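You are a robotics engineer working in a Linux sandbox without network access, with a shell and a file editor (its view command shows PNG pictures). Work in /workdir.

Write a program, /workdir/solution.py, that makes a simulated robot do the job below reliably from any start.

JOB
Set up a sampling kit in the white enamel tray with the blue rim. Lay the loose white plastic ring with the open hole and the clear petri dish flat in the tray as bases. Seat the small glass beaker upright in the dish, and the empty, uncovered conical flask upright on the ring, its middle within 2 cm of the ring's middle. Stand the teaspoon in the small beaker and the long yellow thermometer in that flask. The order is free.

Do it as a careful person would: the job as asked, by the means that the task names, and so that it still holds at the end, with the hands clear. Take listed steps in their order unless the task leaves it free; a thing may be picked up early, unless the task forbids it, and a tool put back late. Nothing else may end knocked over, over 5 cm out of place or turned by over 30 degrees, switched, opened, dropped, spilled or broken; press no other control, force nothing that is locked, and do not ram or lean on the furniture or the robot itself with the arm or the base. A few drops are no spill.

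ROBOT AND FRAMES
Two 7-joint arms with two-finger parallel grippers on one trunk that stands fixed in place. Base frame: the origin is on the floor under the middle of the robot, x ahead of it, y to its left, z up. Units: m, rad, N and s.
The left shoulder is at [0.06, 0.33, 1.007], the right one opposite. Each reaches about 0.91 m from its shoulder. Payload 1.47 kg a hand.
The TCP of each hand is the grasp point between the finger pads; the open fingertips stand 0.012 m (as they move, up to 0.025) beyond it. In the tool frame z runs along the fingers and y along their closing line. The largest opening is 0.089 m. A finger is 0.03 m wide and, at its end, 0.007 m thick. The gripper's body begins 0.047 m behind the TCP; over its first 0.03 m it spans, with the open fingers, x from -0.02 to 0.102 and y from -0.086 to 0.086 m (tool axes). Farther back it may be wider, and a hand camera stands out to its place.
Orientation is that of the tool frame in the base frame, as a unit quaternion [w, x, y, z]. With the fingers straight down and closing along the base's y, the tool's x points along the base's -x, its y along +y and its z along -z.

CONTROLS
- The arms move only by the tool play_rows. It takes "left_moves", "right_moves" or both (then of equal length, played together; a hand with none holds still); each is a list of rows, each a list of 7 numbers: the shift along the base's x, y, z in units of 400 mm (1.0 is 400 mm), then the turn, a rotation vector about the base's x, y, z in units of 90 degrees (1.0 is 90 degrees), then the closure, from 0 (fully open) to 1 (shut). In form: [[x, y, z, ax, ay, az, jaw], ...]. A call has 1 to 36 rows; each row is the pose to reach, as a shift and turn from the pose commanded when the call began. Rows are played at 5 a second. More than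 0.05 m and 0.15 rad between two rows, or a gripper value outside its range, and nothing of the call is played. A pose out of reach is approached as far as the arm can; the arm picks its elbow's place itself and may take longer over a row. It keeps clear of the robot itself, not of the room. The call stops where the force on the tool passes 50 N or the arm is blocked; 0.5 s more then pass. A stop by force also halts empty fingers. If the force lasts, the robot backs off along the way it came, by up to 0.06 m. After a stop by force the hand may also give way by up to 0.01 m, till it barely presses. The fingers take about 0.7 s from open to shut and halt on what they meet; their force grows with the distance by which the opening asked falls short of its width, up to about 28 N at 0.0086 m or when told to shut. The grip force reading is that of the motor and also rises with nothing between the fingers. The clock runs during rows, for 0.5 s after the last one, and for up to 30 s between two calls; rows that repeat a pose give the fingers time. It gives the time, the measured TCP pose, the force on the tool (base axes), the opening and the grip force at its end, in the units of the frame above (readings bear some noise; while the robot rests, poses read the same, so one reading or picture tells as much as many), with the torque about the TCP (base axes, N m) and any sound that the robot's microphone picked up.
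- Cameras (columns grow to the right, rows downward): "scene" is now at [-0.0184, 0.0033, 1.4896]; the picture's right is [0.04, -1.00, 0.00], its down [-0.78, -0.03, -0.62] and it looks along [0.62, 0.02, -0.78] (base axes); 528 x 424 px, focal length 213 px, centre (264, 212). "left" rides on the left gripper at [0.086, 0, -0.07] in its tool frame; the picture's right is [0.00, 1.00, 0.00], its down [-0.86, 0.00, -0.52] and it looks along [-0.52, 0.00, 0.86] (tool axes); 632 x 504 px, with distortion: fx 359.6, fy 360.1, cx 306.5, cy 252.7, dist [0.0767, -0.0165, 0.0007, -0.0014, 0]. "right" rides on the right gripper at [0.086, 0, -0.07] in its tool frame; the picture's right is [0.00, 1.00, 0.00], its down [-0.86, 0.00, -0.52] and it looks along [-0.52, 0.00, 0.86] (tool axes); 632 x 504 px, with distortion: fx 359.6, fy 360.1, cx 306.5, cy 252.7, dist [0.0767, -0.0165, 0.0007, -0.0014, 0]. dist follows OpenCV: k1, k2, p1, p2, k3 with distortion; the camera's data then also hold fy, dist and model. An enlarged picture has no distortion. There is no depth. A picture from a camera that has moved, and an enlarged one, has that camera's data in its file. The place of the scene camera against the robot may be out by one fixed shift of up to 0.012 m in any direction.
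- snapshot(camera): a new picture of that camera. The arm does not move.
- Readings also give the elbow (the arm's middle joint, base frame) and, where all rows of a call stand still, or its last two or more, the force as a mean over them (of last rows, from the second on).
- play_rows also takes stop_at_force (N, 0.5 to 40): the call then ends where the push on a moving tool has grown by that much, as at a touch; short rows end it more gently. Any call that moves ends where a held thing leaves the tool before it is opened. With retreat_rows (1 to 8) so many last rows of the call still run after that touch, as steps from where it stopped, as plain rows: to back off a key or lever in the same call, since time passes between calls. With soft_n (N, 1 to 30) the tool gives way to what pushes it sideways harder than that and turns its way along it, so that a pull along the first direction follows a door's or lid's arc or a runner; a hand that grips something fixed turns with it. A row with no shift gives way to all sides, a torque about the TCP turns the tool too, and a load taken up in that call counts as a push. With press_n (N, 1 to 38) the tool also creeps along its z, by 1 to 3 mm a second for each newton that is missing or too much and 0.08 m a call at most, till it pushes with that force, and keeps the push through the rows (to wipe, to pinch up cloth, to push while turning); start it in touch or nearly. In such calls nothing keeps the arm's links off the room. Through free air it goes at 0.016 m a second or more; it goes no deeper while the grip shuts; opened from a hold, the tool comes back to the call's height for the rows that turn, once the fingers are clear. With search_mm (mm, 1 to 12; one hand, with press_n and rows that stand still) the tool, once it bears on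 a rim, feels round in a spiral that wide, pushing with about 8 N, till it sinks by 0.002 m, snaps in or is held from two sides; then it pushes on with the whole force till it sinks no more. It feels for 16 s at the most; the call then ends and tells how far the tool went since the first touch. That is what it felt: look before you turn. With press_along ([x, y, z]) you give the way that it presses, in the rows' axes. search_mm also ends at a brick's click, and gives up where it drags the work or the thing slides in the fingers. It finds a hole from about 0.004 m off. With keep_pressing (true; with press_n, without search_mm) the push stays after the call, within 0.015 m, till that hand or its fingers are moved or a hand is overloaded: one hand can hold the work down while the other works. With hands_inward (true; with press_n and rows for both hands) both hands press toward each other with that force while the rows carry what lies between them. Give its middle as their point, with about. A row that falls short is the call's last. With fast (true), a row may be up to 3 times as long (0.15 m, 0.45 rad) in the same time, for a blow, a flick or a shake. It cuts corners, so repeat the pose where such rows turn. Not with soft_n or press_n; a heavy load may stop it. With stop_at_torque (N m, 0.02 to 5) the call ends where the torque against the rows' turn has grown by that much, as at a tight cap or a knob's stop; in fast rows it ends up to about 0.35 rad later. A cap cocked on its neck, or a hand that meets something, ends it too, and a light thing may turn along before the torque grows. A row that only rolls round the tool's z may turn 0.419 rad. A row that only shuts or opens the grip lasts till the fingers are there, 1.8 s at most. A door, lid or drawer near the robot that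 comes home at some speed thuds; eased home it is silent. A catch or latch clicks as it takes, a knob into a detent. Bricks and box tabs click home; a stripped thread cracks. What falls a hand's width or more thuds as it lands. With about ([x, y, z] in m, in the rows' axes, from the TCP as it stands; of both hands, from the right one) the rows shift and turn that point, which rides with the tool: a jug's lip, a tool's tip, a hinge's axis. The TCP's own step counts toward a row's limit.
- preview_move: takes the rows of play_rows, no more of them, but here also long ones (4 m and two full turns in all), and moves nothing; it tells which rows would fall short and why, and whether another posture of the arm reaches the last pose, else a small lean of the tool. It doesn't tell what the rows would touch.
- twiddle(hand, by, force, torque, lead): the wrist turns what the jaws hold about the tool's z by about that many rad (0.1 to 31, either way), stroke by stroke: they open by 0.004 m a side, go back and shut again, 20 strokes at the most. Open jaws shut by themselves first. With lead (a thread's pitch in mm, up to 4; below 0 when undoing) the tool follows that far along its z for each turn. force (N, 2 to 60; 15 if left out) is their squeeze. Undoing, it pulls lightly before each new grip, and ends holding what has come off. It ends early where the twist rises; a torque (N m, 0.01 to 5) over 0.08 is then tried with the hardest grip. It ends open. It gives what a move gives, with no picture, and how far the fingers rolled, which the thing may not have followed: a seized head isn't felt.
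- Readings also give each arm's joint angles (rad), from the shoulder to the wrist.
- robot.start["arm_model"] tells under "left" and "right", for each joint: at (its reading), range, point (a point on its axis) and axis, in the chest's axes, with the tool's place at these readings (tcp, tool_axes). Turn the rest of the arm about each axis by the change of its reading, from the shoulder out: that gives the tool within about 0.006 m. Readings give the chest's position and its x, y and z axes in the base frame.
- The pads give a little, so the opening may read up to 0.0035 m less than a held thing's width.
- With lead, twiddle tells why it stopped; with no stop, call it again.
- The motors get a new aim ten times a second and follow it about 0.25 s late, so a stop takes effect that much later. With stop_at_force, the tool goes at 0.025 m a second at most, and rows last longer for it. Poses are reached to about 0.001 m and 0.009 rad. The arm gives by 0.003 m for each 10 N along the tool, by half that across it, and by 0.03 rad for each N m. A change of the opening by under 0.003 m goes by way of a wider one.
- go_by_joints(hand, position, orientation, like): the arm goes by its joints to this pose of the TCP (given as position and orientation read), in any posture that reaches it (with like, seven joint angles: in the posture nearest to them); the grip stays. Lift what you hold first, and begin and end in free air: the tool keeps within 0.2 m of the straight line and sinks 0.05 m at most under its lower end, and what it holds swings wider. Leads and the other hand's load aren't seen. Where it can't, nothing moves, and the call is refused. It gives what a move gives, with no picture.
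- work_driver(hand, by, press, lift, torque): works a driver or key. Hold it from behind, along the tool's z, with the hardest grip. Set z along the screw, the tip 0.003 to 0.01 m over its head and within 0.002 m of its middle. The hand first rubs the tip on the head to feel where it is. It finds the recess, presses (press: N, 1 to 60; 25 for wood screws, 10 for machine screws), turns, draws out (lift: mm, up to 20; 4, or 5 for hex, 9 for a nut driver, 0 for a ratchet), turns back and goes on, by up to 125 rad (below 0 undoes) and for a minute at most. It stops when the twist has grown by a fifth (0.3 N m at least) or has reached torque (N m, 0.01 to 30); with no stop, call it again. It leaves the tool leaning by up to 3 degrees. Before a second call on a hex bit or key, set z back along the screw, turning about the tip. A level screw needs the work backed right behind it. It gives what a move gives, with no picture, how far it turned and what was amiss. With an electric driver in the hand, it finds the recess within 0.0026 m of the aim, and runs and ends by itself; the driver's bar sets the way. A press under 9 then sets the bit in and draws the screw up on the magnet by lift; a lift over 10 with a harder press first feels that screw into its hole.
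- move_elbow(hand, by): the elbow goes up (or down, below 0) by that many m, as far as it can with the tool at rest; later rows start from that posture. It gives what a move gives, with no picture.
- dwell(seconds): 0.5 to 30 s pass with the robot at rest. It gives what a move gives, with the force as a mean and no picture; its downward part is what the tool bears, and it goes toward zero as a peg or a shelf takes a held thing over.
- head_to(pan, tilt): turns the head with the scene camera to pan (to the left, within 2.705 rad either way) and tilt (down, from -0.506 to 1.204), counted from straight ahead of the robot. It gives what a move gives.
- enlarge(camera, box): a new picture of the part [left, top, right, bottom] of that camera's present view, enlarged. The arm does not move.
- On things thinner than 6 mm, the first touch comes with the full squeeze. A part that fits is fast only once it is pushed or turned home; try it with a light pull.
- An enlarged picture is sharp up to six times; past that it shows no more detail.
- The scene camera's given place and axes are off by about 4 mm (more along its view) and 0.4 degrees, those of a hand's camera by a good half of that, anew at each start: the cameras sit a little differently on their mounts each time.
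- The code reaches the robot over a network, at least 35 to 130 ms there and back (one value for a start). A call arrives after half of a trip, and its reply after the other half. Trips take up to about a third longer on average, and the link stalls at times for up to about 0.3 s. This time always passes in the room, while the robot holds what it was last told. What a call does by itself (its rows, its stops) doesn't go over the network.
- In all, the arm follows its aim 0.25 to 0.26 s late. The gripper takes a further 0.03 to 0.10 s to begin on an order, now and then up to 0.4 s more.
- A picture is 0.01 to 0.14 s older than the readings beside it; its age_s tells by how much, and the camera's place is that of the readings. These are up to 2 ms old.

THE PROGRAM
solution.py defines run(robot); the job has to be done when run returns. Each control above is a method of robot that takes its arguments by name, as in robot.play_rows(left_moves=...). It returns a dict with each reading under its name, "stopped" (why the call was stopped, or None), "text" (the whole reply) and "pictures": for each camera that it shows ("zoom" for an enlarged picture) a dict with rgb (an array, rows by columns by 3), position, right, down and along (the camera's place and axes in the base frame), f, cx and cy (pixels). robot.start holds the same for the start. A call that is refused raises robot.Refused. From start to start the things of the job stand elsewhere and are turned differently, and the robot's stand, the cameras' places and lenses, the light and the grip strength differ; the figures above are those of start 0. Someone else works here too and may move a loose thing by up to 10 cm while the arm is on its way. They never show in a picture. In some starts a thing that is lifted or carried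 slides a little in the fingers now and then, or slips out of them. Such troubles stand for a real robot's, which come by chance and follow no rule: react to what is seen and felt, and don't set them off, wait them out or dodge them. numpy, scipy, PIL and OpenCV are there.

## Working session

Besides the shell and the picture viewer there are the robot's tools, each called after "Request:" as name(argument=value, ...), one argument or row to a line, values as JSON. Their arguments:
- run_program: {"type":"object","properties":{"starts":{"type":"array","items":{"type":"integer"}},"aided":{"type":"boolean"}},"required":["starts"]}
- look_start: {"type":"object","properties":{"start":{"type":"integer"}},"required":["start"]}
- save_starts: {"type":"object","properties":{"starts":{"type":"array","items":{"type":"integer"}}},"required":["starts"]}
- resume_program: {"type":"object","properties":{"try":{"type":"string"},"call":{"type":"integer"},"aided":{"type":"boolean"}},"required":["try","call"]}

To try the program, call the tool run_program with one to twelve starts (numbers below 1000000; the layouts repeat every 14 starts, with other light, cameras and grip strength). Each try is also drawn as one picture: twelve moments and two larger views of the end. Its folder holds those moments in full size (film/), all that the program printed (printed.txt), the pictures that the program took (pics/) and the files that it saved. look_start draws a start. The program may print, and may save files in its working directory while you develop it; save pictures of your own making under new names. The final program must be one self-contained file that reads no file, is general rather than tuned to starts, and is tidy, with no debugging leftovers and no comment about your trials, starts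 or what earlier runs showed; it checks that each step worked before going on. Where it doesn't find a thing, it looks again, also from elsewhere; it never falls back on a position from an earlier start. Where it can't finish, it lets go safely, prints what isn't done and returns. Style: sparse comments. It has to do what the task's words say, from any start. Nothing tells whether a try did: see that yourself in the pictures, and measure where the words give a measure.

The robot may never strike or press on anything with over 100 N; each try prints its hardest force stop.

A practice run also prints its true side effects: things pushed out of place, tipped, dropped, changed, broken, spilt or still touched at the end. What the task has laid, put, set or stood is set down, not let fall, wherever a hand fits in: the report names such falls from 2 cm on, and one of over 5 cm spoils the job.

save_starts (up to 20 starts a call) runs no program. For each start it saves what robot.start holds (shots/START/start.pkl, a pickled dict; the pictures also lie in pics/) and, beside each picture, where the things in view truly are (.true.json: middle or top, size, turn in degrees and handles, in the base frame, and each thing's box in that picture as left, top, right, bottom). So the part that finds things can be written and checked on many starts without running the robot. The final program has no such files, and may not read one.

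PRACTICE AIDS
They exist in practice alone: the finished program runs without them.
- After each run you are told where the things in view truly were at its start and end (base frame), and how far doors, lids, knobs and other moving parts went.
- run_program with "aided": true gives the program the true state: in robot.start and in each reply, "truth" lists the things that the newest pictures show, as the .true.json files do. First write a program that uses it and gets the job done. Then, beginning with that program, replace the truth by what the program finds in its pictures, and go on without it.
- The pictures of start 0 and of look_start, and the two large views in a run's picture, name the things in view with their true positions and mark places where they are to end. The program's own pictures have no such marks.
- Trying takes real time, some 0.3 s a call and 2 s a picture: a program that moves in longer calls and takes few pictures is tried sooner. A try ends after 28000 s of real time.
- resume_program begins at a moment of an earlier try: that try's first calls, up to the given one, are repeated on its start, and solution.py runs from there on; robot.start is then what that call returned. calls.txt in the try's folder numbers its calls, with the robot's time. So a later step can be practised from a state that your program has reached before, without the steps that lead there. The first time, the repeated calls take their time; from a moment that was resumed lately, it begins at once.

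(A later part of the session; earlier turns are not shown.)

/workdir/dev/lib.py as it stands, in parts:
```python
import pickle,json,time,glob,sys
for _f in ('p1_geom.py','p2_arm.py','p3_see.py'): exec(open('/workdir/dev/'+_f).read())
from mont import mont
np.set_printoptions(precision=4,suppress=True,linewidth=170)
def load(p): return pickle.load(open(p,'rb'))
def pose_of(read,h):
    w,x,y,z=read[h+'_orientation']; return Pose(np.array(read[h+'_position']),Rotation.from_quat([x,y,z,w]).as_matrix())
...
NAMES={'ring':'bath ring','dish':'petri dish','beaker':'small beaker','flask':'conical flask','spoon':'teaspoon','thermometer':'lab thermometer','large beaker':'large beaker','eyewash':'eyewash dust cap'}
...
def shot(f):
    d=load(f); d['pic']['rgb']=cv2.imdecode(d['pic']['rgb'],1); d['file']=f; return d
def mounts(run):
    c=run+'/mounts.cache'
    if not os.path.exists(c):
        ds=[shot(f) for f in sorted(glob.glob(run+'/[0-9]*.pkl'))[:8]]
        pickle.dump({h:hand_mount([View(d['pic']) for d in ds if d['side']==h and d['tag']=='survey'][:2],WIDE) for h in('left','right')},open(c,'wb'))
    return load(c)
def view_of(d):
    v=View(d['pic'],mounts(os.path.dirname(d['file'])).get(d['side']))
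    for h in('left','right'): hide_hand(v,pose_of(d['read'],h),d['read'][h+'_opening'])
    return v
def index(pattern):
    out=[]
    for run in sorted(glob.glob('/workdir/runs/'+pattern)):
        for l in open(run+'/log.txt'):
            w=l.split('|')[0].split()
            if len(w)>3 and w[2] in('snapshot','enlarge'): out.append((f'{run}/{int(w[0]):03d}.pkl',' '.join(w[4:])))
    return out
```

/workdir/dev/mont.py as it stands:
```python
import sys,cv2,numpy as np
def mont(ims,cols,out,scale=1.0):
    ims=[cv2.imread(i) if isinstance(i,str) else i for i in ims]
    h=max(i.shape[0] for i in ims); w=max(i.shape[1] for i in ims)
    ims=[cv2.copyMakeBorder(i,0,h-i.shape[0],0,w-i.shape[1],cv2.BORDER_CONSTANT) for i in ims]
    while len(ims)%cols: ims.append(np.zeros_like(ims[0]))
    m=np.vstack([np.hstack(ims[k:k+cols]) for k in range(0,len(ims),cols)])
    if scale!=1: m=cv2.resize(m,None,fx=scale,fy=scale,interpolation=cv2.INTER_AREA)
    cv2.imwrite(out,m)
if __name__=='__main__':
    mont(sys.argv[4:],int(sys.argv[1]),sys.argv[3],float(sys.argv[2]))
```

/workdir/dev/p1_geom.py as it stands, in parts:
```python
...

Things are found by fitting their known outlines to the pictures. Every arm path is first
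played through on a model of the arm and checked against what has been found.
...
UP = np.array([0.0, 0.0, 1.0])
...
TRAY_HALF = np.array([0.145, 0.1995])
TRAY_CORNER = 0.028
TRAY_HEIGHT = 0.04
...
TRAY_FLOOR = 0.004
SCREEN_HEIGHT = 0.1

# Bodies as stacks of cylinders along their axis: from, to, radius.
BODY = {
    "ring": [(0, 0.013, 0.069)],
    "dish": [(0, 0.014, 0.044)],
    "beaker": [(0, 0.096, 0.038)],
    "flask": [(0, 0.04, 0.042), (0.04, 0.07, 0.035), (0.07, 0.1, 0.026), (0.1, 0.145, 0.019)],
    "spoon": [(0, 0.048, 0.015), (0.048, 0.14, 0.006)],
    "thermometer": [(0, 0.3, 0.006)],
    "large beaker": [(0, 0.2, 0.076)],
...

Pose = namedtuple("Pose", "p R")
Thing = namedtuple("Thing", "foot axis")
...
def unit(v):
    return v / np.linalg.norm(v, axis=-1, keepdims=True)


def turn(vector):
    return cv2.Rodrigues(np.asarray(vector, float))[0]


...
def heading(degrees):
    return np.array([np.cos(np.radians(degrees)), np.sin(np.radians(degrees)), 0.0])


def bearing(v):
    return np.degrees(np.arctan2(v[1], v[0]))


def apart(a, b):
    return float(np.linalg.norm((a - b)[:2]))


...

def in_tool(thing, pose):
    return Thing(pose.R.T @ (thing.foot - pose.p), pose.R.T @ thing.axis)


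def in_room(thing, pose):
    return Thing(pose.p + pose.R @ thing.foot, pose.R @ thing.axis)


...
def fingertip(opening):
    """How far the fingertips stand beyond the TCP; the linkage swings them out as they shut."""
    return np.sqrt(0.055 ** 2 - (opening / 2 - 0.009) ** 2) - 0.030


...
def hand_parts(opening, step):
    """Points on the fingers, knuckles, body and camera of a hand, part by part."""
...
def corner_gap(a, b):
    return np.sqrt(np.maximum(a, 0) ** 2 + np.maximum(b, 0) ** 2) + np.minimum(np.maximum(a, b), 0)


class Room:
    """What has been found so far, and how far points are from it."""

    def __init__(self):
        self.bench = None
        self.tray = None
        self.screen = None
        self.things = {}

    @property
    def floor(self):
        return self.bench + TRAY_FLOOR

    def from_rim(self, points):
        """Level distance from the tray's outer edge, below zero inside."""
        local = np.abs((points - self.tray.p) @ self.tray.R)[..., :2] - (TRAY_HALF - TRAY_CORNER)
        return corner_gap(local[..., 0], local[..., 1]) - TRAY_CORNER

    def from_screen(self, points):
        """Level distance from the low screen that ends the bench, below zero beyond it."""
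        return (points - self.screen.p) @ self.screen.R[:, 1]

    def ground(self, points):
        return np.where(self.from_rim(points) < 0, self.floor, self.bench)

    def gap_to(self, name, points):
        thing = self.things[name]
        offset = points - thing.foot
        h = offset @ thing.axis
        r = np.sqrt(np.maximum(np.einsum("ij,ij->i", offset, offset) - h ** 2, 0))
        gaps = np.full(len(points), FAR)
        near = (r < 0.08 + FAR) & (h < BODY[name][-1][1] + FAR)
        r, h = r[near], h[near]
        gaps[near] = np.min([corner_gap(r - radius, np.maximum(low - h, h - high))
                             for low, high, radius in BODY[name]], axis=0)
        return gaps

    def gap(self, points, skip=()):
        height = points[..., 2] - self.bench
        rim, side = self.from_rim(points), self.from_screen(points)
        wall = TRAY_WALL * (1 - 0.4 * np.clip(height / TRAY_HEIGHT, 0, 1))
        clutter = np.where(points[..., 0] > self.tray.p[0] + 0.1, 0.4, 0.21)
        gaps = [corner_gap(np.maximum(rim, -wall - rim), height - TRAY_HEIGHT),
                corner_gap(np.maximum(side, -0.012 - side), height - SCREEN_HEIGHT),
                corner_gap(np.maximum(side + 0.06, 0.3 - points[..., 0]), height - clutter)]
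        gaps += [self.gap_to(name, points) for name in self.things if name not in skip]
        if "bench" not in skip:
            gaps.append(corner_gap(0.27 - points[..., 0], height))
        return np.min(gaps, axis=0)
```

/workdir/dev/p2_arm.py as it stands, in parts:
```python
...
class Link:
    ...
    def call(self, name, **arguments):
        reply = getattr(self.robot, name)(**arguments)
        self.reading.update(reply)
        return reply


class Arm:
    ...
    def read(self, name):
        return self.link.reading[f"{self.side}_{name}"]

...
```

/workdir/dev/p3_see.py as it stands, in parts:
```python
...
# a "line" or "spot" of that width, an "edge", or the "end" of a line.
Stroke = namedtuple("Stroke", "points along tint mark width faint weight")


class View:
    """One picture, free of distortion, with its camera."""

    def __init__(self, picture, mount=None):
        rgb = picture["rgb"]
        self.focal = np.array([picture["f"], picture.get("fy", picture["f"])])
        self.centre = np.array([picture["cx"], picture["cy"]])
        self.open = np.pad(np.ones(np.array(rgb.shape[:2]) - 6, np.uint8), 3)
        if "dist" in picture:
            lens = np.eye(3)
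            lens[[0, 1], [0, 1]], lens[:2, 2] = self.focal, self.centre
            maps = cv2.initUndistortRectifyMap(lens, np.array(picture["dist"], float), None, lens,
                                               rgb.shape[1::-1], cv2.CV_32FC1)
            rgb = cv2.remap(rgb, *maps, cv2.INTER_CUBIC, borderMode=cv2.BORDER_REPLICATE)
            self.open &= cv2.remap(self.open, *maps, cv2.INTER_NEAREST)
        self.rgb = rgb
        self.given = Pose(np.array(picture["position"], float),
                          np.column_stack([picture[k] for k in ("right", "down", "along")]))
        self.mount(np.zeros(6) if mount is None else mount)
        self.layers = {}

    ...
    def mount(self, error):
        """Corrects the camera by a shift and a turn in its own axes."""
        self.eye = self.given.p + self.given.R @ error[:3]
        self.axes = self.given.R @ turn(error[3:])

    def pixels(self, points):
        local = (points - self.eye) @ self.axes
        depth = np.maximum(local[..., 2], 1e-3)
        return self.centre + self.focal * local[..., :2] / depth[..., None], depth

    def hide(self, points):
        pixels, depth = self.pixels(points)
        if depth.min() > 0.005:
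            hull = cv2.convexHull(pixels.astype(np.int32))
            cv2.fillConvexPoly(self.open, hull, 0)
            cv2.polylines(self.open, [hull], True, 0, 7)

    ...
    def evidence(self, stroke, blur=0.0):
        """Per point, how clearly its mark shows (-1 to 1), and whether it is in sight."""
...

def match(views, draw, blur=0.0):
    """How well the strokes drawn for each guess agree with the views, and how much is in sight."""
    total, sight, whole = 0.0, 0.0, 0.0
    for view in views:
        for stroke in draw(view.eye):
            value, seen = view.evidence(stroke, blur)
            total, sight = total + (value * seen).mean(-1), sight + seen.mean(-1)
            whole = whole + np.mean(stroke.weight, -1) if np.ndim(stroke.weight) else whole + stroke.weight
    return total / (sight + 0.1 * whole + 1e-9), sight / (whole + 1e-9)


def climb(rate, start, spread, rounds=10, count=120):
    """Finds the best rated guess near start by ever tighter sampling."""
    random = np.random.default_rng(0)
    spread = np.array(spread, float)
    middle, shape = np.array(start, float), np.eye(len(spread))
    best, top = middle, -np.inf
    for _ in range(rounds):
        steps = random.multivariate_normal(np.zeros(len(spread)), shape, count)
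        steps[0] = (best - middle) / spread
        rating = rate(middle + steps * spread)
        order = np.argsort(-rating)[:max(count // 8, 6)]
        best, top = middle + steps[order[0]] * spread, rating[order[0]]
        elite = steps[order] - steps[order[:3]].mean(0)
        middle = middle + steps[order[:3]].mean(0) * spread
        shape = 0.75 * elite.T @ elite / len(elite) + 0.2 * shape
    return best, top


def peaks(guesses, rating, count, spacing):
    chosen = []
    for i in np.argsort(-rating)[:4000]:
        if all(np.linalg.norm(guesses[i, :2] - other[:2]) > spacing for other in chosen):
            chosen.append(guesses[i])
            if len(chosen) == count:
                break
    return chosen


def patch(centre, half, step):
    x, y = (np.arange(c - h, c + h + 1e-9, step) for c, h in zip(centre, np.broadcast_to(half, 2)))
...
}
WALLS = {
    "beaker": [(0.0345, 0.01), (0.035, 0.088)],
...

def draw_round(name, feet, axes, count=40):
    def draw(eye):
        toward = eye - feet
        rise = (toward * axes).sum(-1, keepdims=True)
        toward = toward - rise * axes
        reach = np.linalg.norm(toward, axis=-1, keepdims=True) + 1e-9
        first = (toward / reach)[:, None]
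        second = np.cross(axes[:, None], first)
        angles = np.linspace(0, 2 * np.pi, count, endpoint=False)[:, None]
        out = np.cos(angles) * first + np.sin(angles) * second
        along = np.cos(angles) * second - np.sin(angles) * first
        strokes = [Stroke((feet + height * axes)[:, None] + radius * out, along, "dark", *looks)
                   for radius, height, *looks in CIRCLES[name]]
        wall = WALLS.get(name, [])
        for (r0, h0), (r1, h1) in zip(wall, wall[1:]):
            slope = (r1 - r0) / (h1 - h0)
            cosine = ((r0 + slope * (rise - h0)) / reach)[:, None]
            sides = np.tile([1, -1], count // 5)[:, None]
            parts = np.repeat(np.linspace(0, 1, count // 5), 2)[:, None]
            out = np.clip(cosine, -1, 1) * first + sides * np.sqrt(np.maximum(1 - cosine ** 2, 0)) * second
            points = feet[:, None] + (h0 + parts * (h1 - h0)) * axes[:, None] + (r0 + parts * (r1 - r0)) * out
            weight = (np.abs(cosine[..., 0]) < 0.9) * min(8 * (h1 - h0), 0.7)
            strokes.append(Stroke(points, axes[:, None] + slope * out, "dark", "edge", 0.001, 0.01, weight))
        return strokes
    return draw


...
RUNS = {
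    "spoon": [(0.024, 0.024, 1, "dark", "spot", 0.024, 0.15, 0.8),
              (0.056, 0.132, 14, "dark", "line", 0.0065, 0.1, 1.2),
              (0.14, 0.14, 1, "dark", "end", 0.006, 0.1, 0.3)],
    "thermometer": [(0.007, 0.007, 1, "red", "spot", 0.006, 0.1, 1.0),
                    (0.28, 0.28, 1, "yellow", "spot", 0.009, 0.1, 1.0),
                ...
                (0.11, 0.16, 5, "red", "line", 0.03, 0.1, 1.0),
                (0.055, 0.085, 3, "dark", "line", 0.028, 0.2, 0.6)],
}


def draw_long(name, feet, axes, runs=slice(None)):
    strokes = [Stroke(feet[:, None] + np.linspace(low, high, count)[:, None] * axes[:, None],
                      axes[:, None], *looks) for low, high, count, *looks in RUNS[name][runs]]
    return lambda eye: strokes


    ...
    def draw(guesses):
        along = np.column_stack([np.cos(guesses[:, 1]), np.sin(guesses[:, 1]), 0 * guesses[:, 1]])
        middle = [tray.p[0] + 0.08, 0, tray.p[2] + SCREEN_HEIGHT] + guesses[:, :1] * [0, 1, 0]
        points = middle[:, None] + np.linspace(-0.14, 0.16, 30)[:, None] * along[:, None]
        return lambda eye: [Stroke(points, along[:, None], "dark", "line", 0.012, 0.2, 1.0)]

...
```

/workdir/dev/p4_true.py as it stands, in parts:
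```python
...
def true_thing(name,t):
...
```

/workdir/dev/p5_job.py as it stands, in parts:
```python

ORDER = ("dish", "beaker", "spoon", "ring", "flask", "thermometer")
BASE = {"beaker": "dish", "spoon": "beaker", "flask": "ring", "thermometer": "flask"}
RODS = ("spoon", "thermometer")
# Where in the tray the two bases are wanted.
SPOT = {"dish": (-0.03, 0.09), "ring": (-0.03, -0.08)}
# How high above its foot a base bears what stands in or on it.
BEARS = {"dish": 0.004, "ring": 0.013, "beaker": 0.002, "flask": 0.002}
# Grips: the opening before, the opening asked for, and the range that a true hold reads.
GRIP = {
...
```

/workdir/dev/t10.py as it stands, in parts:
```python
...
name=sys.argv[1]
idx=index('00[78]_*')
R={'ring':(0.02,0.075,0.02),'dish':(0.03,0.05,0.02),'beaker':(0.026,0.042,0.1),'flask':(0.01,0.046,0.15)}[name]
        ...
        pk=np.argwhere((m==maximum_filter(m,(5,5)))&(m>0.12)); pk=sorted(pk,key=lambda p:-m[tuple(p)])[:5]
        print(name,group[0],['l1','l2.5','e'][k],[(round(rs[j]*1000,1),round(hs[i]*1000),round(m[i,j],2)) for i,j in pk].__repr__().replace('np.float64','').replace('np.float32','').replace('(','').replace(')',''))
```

```bash
cd /workdir/dev; cp p3_see.py p3_old.py; python - <<'E'
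s=open('p3_see.py').read()
a=s.index("def match(views"); 
head=s[:a]
head=head.replace("mount=None):","shift=(0, 0, 0)):").replace('''        self.given = Pose(np.array(picture["position"], float),
                          np.column_stack([picture[k] for k in ("right", "down", "along")]))
        self.mount(np.zeros(6) if mount is None else mount)
''','''        self.axes = np.column_stack([picture[k] for k in ("right", "down", "along")])
        self.eye = np.array(picture["position"]) + self.axes @ shift
''')
x=head.index("    @property\n    def tool"); y=head.index("    def pixels(")
head=head[:x]+head[y:]
body='''def match(views, draw, blur=0.0):
    """How well the strokes drawn for each guess agree with the views."""
    total, sight, whole = 0.0, 0.0, 1e-9
    for view in views:
        for stroke in draw(view.eye):
            value, seen = view.evidence(stroke, blur)
            total, sight = total + (value * seen).mean(-1), sight + seen.mean(-1)
            whole = whole + np.broadcast_to(stroke.weight, seen.shape).mean(-1)
    return total / (sight + 0.2 * whole) * 1.2


def climb(rate, size, rounds=7):
    """The best rated guess of so many numbers, each about 1 at most, by ever tighter sampling."""
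    random = np.random.default_rng(0)
    best, middle, shape, count = np.zeros(size), np.zeros(size), np.eye(size), 24 * size
    for _ in range(rounds):
        guesses = random.multivariate_normal(middle, shape, count)
        guesses[0] = best
        rating = rate(guesses)
        elite = guesses[np.argsort(-rating)[:count // 6]]
        best, middle = elite[0], elite[:3].mean(0)
        shape = 0.75 * (elite - middle).T @ (elite - middle) / len(elite) + 0.2 * shape
    return best, rating.max()


def peaks(points, rating, count, spacing):
    """The numbers of the best rated points that keep their distance from each other."""
    chosen = []
    for i in np.argsort(-rating)[:3000]:
        if len(chosen) < count and all(np.abs(points[i] - points[k]).max() > spacing for k in chosen):
            chosen.append(i)
    return chosen


def patch(centre, half, step):
    x, y = (np.arange(c - h, c + h + 1e-9, step) for c, h in zip(centre, np.broadcast_to(half, 2)))
    return np.stack(np.meshgrid(x, y, [0.0]), -1).reshape(-1, 3)


def directions(leans, step):
    """Directions all round at so many degrees from upright, about a step of degrees apart."""
    return np.array([np.sin(t) * heading(yaw) + np.cos(t) * UP for t in np.radians(leans)
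                     for yaw in np.linspace(0, 360, int(360 / step * np.sin(t)) + 1, endpoint=False)])


# Round things: circles (radius, height, mark, width, faint, weight), then the wall's profile.
CIRCLES = {
    "ring": [(0.027, 0.0128, "edge", 0.001, 0.02, 1.3), (0.042, 0.0128, "edge", 0.001, 0.01, 0.8),
             (0.0548, 0.01, "edge", 0.001, 0.01, 0.8), (0.068, 0.0055, "edge", 0.001, 0.01, 1.0)],
    "dish": [(0.0434, 0.0135, "edge", 0.001, 0.03, 1.0), (0.0433, 0.013, "line", 0.002, 0.02, 0.4),
             (0.0433, 0.001, "edge", 0.001, 0.01, 0.4), (0.0354, 0.001, "line", 0.0025, 0.04, 0.5)],
    "beaker": [(0.038, 0.0955, "edge", 0.001, 0.03, 1.3), (0.0368, 0.095, "line", 0.002, 0.02, 0.3),
               (0.034, 0.002, "edge", 0.001, 0.01, 0.6)],
    "flask": [(0.0162, 0.1425, "line", 0.002, 0.04, 0.5), (0.0165, 0.1425, "edge", 0.001, 0.04, 0.6),
              (0.0305, 0.001, "line", 0.0018, 0.04, 0.6), (0.0415, 0.009, "edge", 0.001, 0.01, 0.5)],
    "large beaker": [(0.067, 0.003, "edge", 0.002, 0.01, 1.0),
                     (0.071, 0.198, "edge", 0.002, 0.02, 0.5)],
}
'''
a=s.index("WALLS = {"); b=s.index("def draw_long(")
body+=s[a:b].replace('''                (0.055, 0.085, 3, "dark", "line", 0.028, 0.2, 0.6)],
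''','''                (0.055, 0.085, 3, "dark", "line", 0.028, 0.2, 0.6)],
    "eyewash lever": [(0.125, 0.155, 4, "red", "line", 0.012, 0.1, 1.0)],
''').replace("def draw_round(name, feet, axes, count=40):","def draw_round(name, feet, axes, count):")
body+='''def draw_long(feet, axes, runs):
    strokes = [Stroke(feet[:, None] + np.linspace(low, high, count)[:, None] * axes[:, None],
                      axes[:, None], *looks) for low, high, count, *looks in runs]
    return lambda eye: strokes


def drawing(name, feet, axes, count=40):
    feet, axes = np.broadcast_arrays(feet, axes)
    if name in RUNS:
        return draw_long(feet, axes, RUNS[name])
    return draw_round(name, feet, axes, count)


def draw_tray(places, turns):
    """The blue rim, for guesses of the tray's place and turn."""
    inner, radius = np.r_[TRAY_HALF - TRAY_CORNER, 0], TRAY_CORNER - 0.0018
    points, along = [], []
    for side in range(0, 360, 90):
        out, run = heading(side), heading(side + 90)
        for angle in side + np.array([20, 45, 70]):
            points.append(inner * (out + run) + radius * heading(angle))
            along.append(heading(angle + 90))
        for part in np.linspace(-1, 1, 12):
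            points.append(inner * (out + part * run) + radius * out)
            along.append(run)
    spin = Rotation.from_rotvec(np.outer(turns, UP)).as_matrix().transpose(0, 2, 1)
    points = places[:, None] + np.array(points) @ spin + UP * (TRAY_HEIGHT - 0.0025)
    strokes = [Stroke(points, np.array(along) @ spin, "blue", "line", 0.003, 0.1, 1.0)]
    return lambda eye: strokes


def finger_stroke(pose, opening):
    """The outline of the fingers' ends as the hand's own camera sees it."""
    edges = np.array([[[-13.7, 0, -24], [-13.7, 0, -6]], [[-10.5, 0, -1.3], [11.5, 0, -1.3]],
                      [[16.5, 2.8, -2.5], [16.5, 5.5, -2.5]], [[16.5, 6.8, -4], [16.5, 6.8, -18]]])
    edges = edges / 1000 + [0, opening / 2, fingertip(opening)]
    edges = np.vstack([edges, edges * [1, -1, 1]]) @ pose.R.T + pose.p
    runs = edges[:, 1] - edges[:, 0]
    points = edges[:, 0] + np.linspace(0, 1, 8)[:, None, None] * runs
    return Stroke(points.reshape(1, -1, 3), np.tile(unit(runs), (8, 1)), "dark", "edge", 0.0005, 0.5, 1)


def camera_shift(view, stroke, doubt):
    """The shift of a camera, in its own axes, that puts a known outline where it shows."""
    def rate(steps):
        moved = stroke.points - ((shift + spread * steps) @ view.axes.T)[:, None]
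        value, seen = view.evidence(stroke._replace(points=moved), blur)
        return (value * seen).mean(-1)

    shift = np.zeros(3)
    for spread, blur in ((doubt, 1.4 * doubt), (doubt / 3, doubt / 2), (doubt / 8, 0.0)):
        shift = shift + spread * climb(rate, 3, 10)[0]
    return shift


def find_tray(views, heights):
    def rate(guesses, blur, views=views):
        return match(views, draw_tray(guesses[:, :3], guesses[:, 3]), blur)

    places = patch((0.55, 0.15), (0.15, 0.3), 0.025)
    guesses = np.vstack([np.column_stack([places + height * UP, np.full(len(places), angle)])
                         for height, angle in product(heights, np.radians(np.arange(-90, 90, 10)))])
    fits = []
    for guess in guesses[peaks(guesses, rate(guesses, 0.035, views[:1]), 3, 0.04)]:
        for blur, spread in ((0.025, 0.015), (0.01, 0.005), (0.0, 0.0015)):
            spread = spread * np.array([1, 1, 1, 5])
            step, score = climb(lambda steps: rate(guess + spread * steps, blur), 4)
            guess = guess + spread * step
        fits.append((score, Pose(guess[:3], turn(guess[3] * UP))))
    return max(fits, key=lambda fit: fit[0])


def find_screen(views, tray):
    """The low screen to the right of the work place, by its dark top edge."""
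    lines = patch((tray.p[1] - 0.55, 0), (0.3, 0.3), 0.003)
    along = np.column_stack([np.cos(lines[:, 1]), np.sin(lines[:, 1]), lines[:, 2]])
    middles = tray.p * [1, 0, 1] + np.outer(lines[:, 0], [0, 1, 0]) + [0.08, 0, SCREEN_HEIGHT]
    rating = match(views, draw_long(middles, along, [(-0.14, 0.16, 20, "dark", "line", 0.012, 0.2, 1)]))
    best = np.argmax(rating)
    return rating[best], Pose(middles[best] + [0, 0.004, 0], turn(lines[best, 1] * UP))


def freedom(shifts=(), turns=()):
    """The ways in which a pose may be off, as rows of a shift and a turn."""
    return np.array([[*shift, 0, 0, 0] for shift in shifts] + [[0, 0, 0, *spin] for spin in turns])


def displaced(thing, pivot, motions):
    spin = Rotation.from_rotvec(motions[:, 3:])
    return pivot + spin.apply(thing.foot - pivot) + motions[:, :3], spin.apply(thing.axis)


def refine(name, views, thing, ways, blur=0.0):
    """The best fit of a thing near a pose."""
    def rate(steps):
        return match(views, drawing(name, *displaced(thing, pivot, steps @ ways)), blur)

    pivot = middle_of(name, thing)
    step, score = climb(rate, len(ways), 4 + len(ways))
    return Fit(score, Thing(*(part[0] for part in displaced(thing, pivot, step[None] @ ways))))


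def search(name, views, feet, axes, ways, count=4, blur=0.003):
    """The best fit of a thing, starting from the most promising of many poses."""
    def rate(chosen, count):
        return np.concatenate([match(views, drawing(name, feet[part], axes[part], count), blur)
                               for part in np.array_split(chosen, len(chosen) // 4000 + 1)])

    feet, axes = np.broadcast_arrays(feet, axes)
    chosen = np.arange(len(feet))
    if not len(chosen):
        return Fit(0.0, None)
    if len(chosen) > 2000 and name not in RUNS:
        chosen = np.argsort(-rate(chosen, 12))[:1500]
    ends = np.hstack([feet, feet + BODY[name][-1][1] * axes])[chosen]
    return best_of(refine(name, views, Thing(feet[i], axes[i]), ways)
                   for i in chosen[peaks(ends, rate(chosen, 40), count, 0.01)])


def best_of(fits):
    return max(fits, key=lambda fit: fit.score, default=Fit(0.0, None))
'''
head=head.replace('''Stroke = namedtuple("Stroke", "points along tint mark width faint weight")
''','''Stroke = namedtuple("Stroke", "points along tint mark width faint weight")
Fit = namedtuple("Fit", "score thing")
''')
open('p3_see.py','w').write(head+body)
s=open('p1_geom.py').read()
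s=s.replace('''def in_tool(thing''','''def middle_of(name, thing):
    return thing.foot + BODY[name][-1][1] / 2 * thing.axis


def in_tool(thing''')
s=s.replace('''Pose = namedtuple("Pose", "p R")''','''ORDER = ("dish", "beaker", "spoon", "ring", "flask", "thermometer")
RODS = ("spoon", "thermometer")
BASE = {"beaker": "dish", "spoon": "beaker", "flask": "ring", "thermometer": "flask"}
# How high above its foot a base bears what stands in or on it, and how far from its axis.
BEARS = {"dish": (0.004, 0.01), "ring": (0.013, 0.035), "beaker": (0.003, 0.034), "flask": (0.003, 0.038)}
MOUTH = {"beaker": 0.037, "flask": 0.016}

Pose = namedtuple("Pose", "p R")''')
s=s.replace('''    def gap_to(self''','''    def resting(self, name, places):
        """Places lifted to what would bear a thing there."""
        heights, base = self.ground(places), self.things.get(BASE.get(name))
        if base is not None and name not in RODS:
            height, radius = BEARS[BASE[name]]
            on_base = np.linalg.norm((places - base.foot)[..., :2], axis=-1) < radius
            heights = np.where(on_base, base.foot[2] + height, heights)
        return places * [1, 1, 0] + heights[..., None] * UP

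    def gap_to(self''')
s=s.replace('''                corner_gap(np.maximum(side + 0.06, 0.3 - points[..., 0]), height - clutter)]''','''                corner_gap(np.maximum(side + 0.06, 0.3 - points[..., 0]), height - clutter),
                corner_gap(WORK_AREA[1][0] - points[..., 0], height - 0.45)]''')
s=s.replace("SCREEN_HEIGHT = 0.1\n","SCREEN_HEIGHT = 0.1\nWORK_AREA = np.array([[0.33, -0.36], [0.86, 0.62]])\n")
open('p1_geom.py','w').write(s)
E
cat > p4_eyes.py <<'E'


LEVEL = freedom(0.0015 * np.eye(3)[:2])
# The least score that counts as having found a thing.
SURE = {"ring": 0.35, "dish": 0.3, "beaker": 0.3, "flask": 0.25, "spoon": 0.3, "thermometer": 0.3}
# How high the two ends of a rod are when it lies.
LYING = {"spoon": (0.008, 0.004), "thermometer": (0.005, 0.0055)}


def loose(name):
    angle = 0.003 / max(BODY[name][-1][1], 0.08)
    return freedom(0.002 * np.eye(3), angle * np.eye(3))


class Eyes:
    """Takes the pictures and finds things in them."""

    def __init__(self, link, room, arms):
        self.link, self.room, self.arms = link, room, arms
        self.shifts, self.box = {}, None

    def masked(self, view):
        for arm in self.arms:
            pose = arm.pose
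            for part in hand_parts(arm.read("opening"), 1):
                view.hide(pose.p + part @ pose.R.T)
        return view

    def shoot(self, arm):
        picture = self.link.call("snapshot", camera=arm.side)["pictures"][arm.side]
        if arm.side not in self.shifts:
            fingers = finger_stroke(arm.pose, arm.read("opening"))
            self.shifts[arm.side] = camera_shift(View(picture), fingers, 0.003)
        return self.masked(View(picture, self.shifts[arm.side]))

    def overview(self):
        """The head's enlarged view of the tray and the air above it, set right by the tray's rim."""
        tray = self.room.tray
        if self.box is None:
            middle = tray.p + 0.1 * UP
            reply = self.link.call("head_to", pan=np.radians(bearing(middle)), tilt=0.8)
            wide = View(self.link.call("snapshot", camera="scene")["pictures"]["scene"])
            centre, depth = wide.pixels(middle)
            half = wide.focal * [0.28, 0.225] / depth
            self.box = [*(centre - half).tolist(), *(centre + half).tolist()]
        picture = self.link.call("enlarge", camera="scene", box=self.box)["pictures"]["zoom"]
        if "scene" not in self.shifts:
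            rim = draw_tray(tray.p[None], [np.radians(bearing(tray.R[:, 0]))])(None)[0]
            self.shifts["scene"] = camera_shift(View(picture), rim, 0.01)
        return self.masked(View(picture, self.shifts["scene"]))

    def places(self, name, near=None, reach=0.0, step=0.003):
        """Where a thing could be: on the bench or in the tray, and not inside another thing."""
        room = self.room
        low, high = WORK_AREA
        if near is not None:
            low, high = np.maximum(low, near[:2] - reach), np.minimum(high, near[:2] + reach)
        places = room.resting(name, patch((low + high) / 2, (high - low) / 2, step))
        radius = min(BODY[name][0][2], 0.02 if name in RODS else 1)
        free = room.from_screen(places) > radius - 0.005
        for other, thing in room.things.items():
            if other != name and other not in RODS and BODY[other][0][0] == 0:
                span = np.linalg.norm((places - thing.foot)[:, :2], axis=1)
                stacked = BASE.get(name) == other or BASE.get(other) == name
                if not stacked and not (name in RODS and other in ("ring", "dish")):
                    free &= span > max(radius, BODY[other][0][2])
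        return places[free]

    def standing(self, name, views, places):
        fit = search(name, views, places, UP, LEVEL)
        return fit._replace(thing=Thing(self.room.resting(name, fit.thing.foot), UP)) if fit.thing else fit

    def spots(self, name, views, points, run, count):
        """Where a rod's spot shows best among the points."""
        low, _, _, *looks = RUNS[name][run]
        rating = match(views, draw_long(points, UP[None], [(0, 0, 1, *looks)]))
        return low, points[peaks(points, rating, count, 0.015)]

    def lying(self, name, views, places):
        tip, end = LYING[name]
        length = BODY[name][-1][1]
        axes = directions([90 - np.degrees((end - tip) / length)], 0.2 / length)
        ways = freedom(0.002 * np.eye(3)[:2], [0.004 / length * UP])
        feet = []
        for run in range(2 if name == "thermometer" else 1):
            along, spots = self.spots(name, views, places + tip * UP, run, 6)
            feet += [spot - along * axes for spot in spots]
        return search(name, views, np.vstack(feet), np.tile(axes, (len(feet), 1)), ways, 5, 0.006)

    def in_vessel(self, name, views):
        """The best fit of a rod that stands in its vessel and leans on the mouth."""
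        base = BASE[name]
        vessel, (floor, radius) = self.room.things[base], BEARS[base]
        feet = patch((0, 0), radius, 0.005)
        feet = feet[np.linalg.norm(feet, axis=1) < radius] + floor * UP
        mouth = directions([90], 0.2 / MOUTH[base]) * (MOUTH[base] - 0.004) + BODY[base][-1][1] * UP
        axes = unit(mouth - feet[:, None]).reshape(-1, 3)
        feet = vessel.foot + np.repeat(feet, len(mouth), axis=0)
        return search(name, views, feet, axes, loose(name)[[0, 1, 3, 4]])

    def in_hand(self, name, views, pose, held):
        """The best fit of a held thing, which may have slid and turned between the pads."""
        thing, (x, y, z) = in_room(held, pose), pose.R.T
        pivot = thing.foot + (pose.p - thing.foot) @ thing.axis * thing.axis
        slides, angles = np.arange(-0.021, 0.022, 0.003), np.radians(np.arange(-21, 22, 1.5))
        motions = np.array([[*(a * x + b * z), *(c * y)] for a, b, c in product(slides, slides, angles)])
        ways = freedom([0.0015 * x, 0.0015 * z, 0.0005 * y], [0.012 * y, 0.005 * np.cross(y, thing.axis)])
        stayed = refine(name, views, thing, ways)
        moved = search(name, views, *displaced(thing, pivot, motions), ways)
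        return moved if moved.score > stayed.score + 0.03 else stayed
E
python - <<'E'
s=open('/workdir/dev/lib.py').read()
s=s.replace("'p3_see.py')","'p3_see.py','p4_eyes.py')")
a=s.index("def mounts"); b=s.index("def index")
s=s[:a]+'''def mounts(run):
    c=run+'/shift.cache'
    if not os.path.exists(c):
        ds=[shot(f) for f in sorted(glob.glob(run+'/[0-9]*.pkl'))[:9]]; out={}
        for h in('left','right'):
            d=[d for d in ds if d['side']==h][0]
            out[h]=camera_shift(View(d['pic']),finger_stroke(pose_of(d['read'],h),d['read'][h+'_opening']),0.003)
        z=[d for d in ds if d['side']=='scene' and d['pic']['f']>400]
        if z:
            t=z[0]['truth']['enamel tray']
            out['scene']=camera_shift(View(z[0]['pic']),draw_tray(np.r_[(t.get('centre') or t['top'])[:2],0.85][None],[0])(None)[0],0.01)
        pickle.dump(out,open(c,'wb'))
    return load(c)
def view_of(d):
    v=View(d['pic'],mounts(os.path.dirname(d['file'])).get(d['side'],(0,0,0)))
    for h in('left','right'):
        pose=pose_of(d['read'],h)
        for part in hand_parts(d['read'][h+'_opening'],1): v.hide(pose.p+part@pose.R.T)
    return v
def true_room(T):
    room=Room(); room.bench=0.85
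    t=T['enamel tray']; room.tray=Pose(np.r_[(t.get('centre') or t['top'])[:2],0.85],np.eye(3))
    e=np.r_[T['eyewash dust cap']['centre'][:2],0.85]
    room.screen=Pose(np.array([0.6,e[1]-0.155+0.003,0.85]),np.eye(3))
    room.things['eyewash']=Thing(e,UP); room.things['eyewash lever']=Thing(e+[-0.02,0.035,0],UP)
    room.things['large beaker']=Thing(room.tray.p+[0.249,-0.152,0],UP)
    for n,k in NAMES.items():
        if k in T and n in ORDER: room.things[n]=true_thing(n,T[k])
    return room
def err(name,thing,T):
    return (middle_of(name,thing)-T[NAMES[name]]['centre'])*1000
'''+s[b:]
open('/workdir/dev/lib.py','w').write(s)
E
cat > t11.py <<'E'
exec(open('lib.py').read())
# single-view re-finding
idx=index('00[78]_*')
for name in sys.argv[1:]:
  for kind in ('ready','again','at','after'):
    rows=[]; t0=time.time()
    for f,t in idx:
        if t!=f'{kind} {name}' or (kind=='after' and name in RODS): continue
        d=shot(f); v=view_of(d); T=d['truth']; room=true_room(T); eyes=Eyes(None,room,[])
        c=np.array(T[NAMES[name]]['centre'])
        pl=eyes.places(name,c,0.12+(0.15 if name=='thermometer' else 0.05 if name=='spoon' else 0))
        fit=(eyes.lying if name in RODS else eyes.standing)(name,[v],pl)
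        e=err(name,fit.thing,T)
        far=pl[np.linalg.norm((pl-c)[:,:2],axis=1)>0.02] if name not in RODS else pl[room.gap_to(name,pl)>0.02]
        f2=(eyes.lying if name in RODS else eyes.standing)(name,[v],far)
        rows.append((np.linalg.norm(e[:2]),fit.score,f2.score,f[14:-4]))
    if rows:
        print(name,kind,'err',np.round(sorted(r[0] for r in rows),1)[[len(rows)//2,-2,-1] if len(rows)>1 else 0],'score',np.round(sorted(r[1] for r in rows),2)[[0,min(1,len(rows)-1),len(rows)//2]],'false',np.round(sorted(r[2] for r in rows),2)[[len(rows)//2,-1]],[(r[3],round(r[0]),round(r[1],2)) for r in rows if r[0]>3.5].__repr__().replace('np.float64',''),'%.1fs'%((time.time()-t0)/len(rows)/2),flush=True)
E
python - <<'E'
exec(open('/workdir/dev/lib.py').read().replace("from mont import mont",""))
for r in sorted(glob.glob('/workdir/runs/00[78]_*')):
    old=load(r+'/mounts.cache'); m=mounts(r); print(r[-10:],((m['left']-old['left'][:3])*1000).round(1),((m['right']-old['right'][:3])*1000).round(1))
E
(python t11.py dish beaker spoon) > o1.txt 2>&1 & (python t11.py flask ring thermometer) > o2.txt 2>&1; wait; cat o1.txt o2.txt
```

```text
007_start0 [-1.  -0.5  0.4] [-0.1  0.6  0.9]
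007_start1 [ 1.2 -0.2  0.1] [-0.1 -1.2  1.3]
08_start10 [-0.1 -1.2  0.6] [-0.7  0.1  1.1]
08_start11 [-0.8 -0.7  0. ] [-0.5 -0.5  0.5]
08_start12 [-0.1 -1.8  0.2] [-0.2  0.2  0.8]
08_start13 [-1.7  0.1  0.2] [-0.4  0.5  1.2]
008_start2 [-1.2  0.6 -0.2] [0.9 0.2 1. ]
008_start3 [-0.8  0.5  0.3] [0.2 0.  0.7]
008_start4 [1.2 0.3 0.1] [-0.2  0.2  1.4]
008_start5 [-1.5 -0.9 -0.4] [-0.1  1.1  1.2]
008_start6 [ 1.  -1.4  0.7] [-0.7 -1.   1.4]
008_start7 [ 0.5 -1.   0.6] [-0.5 -0.7  1.4]
008_start8 [-0.9 -0.5  1.2] [0.6 0.9 1.2]
008_start9 [-1.5 -0.5 -0.2] [-0.2  0.4  0.4]
dish ready err [1.3 2.3 3. ] score [0.74 0.75 0.8 ] false [0.21 0.28] [] 0.7s
dish again err [1.6 0.8 1.6] score [0.7  0.76 0.76] false [0.3 0.3] [] 0.5s
dish at err [0.8 2.1 2.2] score [0.59 0.7  0.73] false [0.18 0.34] [] 0.6s
dish after err [1.  1.4 1.7] score [0.51 0.53 0.56] false [0.17 0.2 ] [] 0.6s
beaker ready err [1.5 2.8 2.8] score [0.59 0.68 0.72] false [0.29 0.35] [] 0.5s
beaker at err [1.8 3.  3.1] score [0.42 0.47 0.62] false [0.34 0.42] [] 0.6s
beaker after err [1.4 2.7 2.8] score [0.62 0.68 0.7 ] false [0.29 0.33] [] 0.6s
spoon ready err [181.3 211.  212.1] score [0.39 0.48 0.57] false [0.57 0.66] [('007_start0/061', 184, (0.52)), ('007_start1/061', 166, (0.56)), ('008_start10/057', 174, (0.66)), ('008_start11/064', 185, (0.48)), ('008_start12/056', 211, (0.62)), ('008_start13/063', 147, (0.58)), ('008_start2/057', 212, (0.55)), ('008_start3/080', 167, (0.55)), ('008_start3/087', 180, (0.61)), ('008_start4/060', 127, (0.59)), ('008_start5/056', 187, (0.39)), ('008_start6/056', 210, (0.59)), ('008_start8/057', 193, (0.56)), ('008_start9/063', 181, (0.57))] 0.3s
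spoon again err [3.  1.2 3. ] score [0.64 0.64 0.64] false [0.54 0.54] [] 0.3s
spoon at err [ 93.  158.3 171.2] score [0.6  0.6  0.64] false [0.63 0.69] [('007_start0/066', 158, (0.61)), ('008_start10/060', 149, (0.6)), ('008_start11/067', 91, (0.65)), ('008_start12/059', 74, (0.64)), ('008_start13/059', 171, (0.61)), ('008_start13/066', 93, (0.66)), ('008_start2/060', 66, (0.61)), ('008_start3/083', 98, (0.6)), ('008_start3/090', 128, (0.64)), ('008_start4/063', 113, (0.69)), ('008_start5/059', 75, (0.64)), ('008_start6/059', 117, (0.61)), ('008_start8/060', 80, (0.64)), ('008_start9/066', 67, (0.63))] 0.3s
flask ready err [0.6 1.2 1.8] score [0.47 0.5  0.53] false [0.2  0.23] [] 0.8s
flask at err [ 0.9 58.2 60.6] score [0.38 0.38 0.41] false [0.38 0.4 ] [('008_start13/107', 58, (0.39)), ('008_start3/139', 61, (0.38))] 0.7s
flask after err [0.8 1.1 1.7] score [0.49 0.5  0.53] false [0.24 0.27] [] 0.8s
ring ready err [1.3 1.6 2.5] score [0.68 0.69 0.71] false [0.36 0.38] [] 0.6s
ring at err [1.3 1.8 1.8] score [0.59 0.65 0.66] false [0.35 0.41] [] 0.7s
ring after err [1.4 1.8 2. ] score [0.66 0.67 0.7 ] false [0.36 0.37] [] 0.6s
thermometer ready err [2.5 2.8 3.5] score [0.75 0.75 0.77] false [0.28 0.29] [('008_start5/126', 4, (0.75))] 0.6s
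thermometer at err [  2.2   2.5 245.9] score [0.57 0.65 0.69] false [0.38 0.53] [('008_start6/127', 246, (0.57))] 0.5s
```

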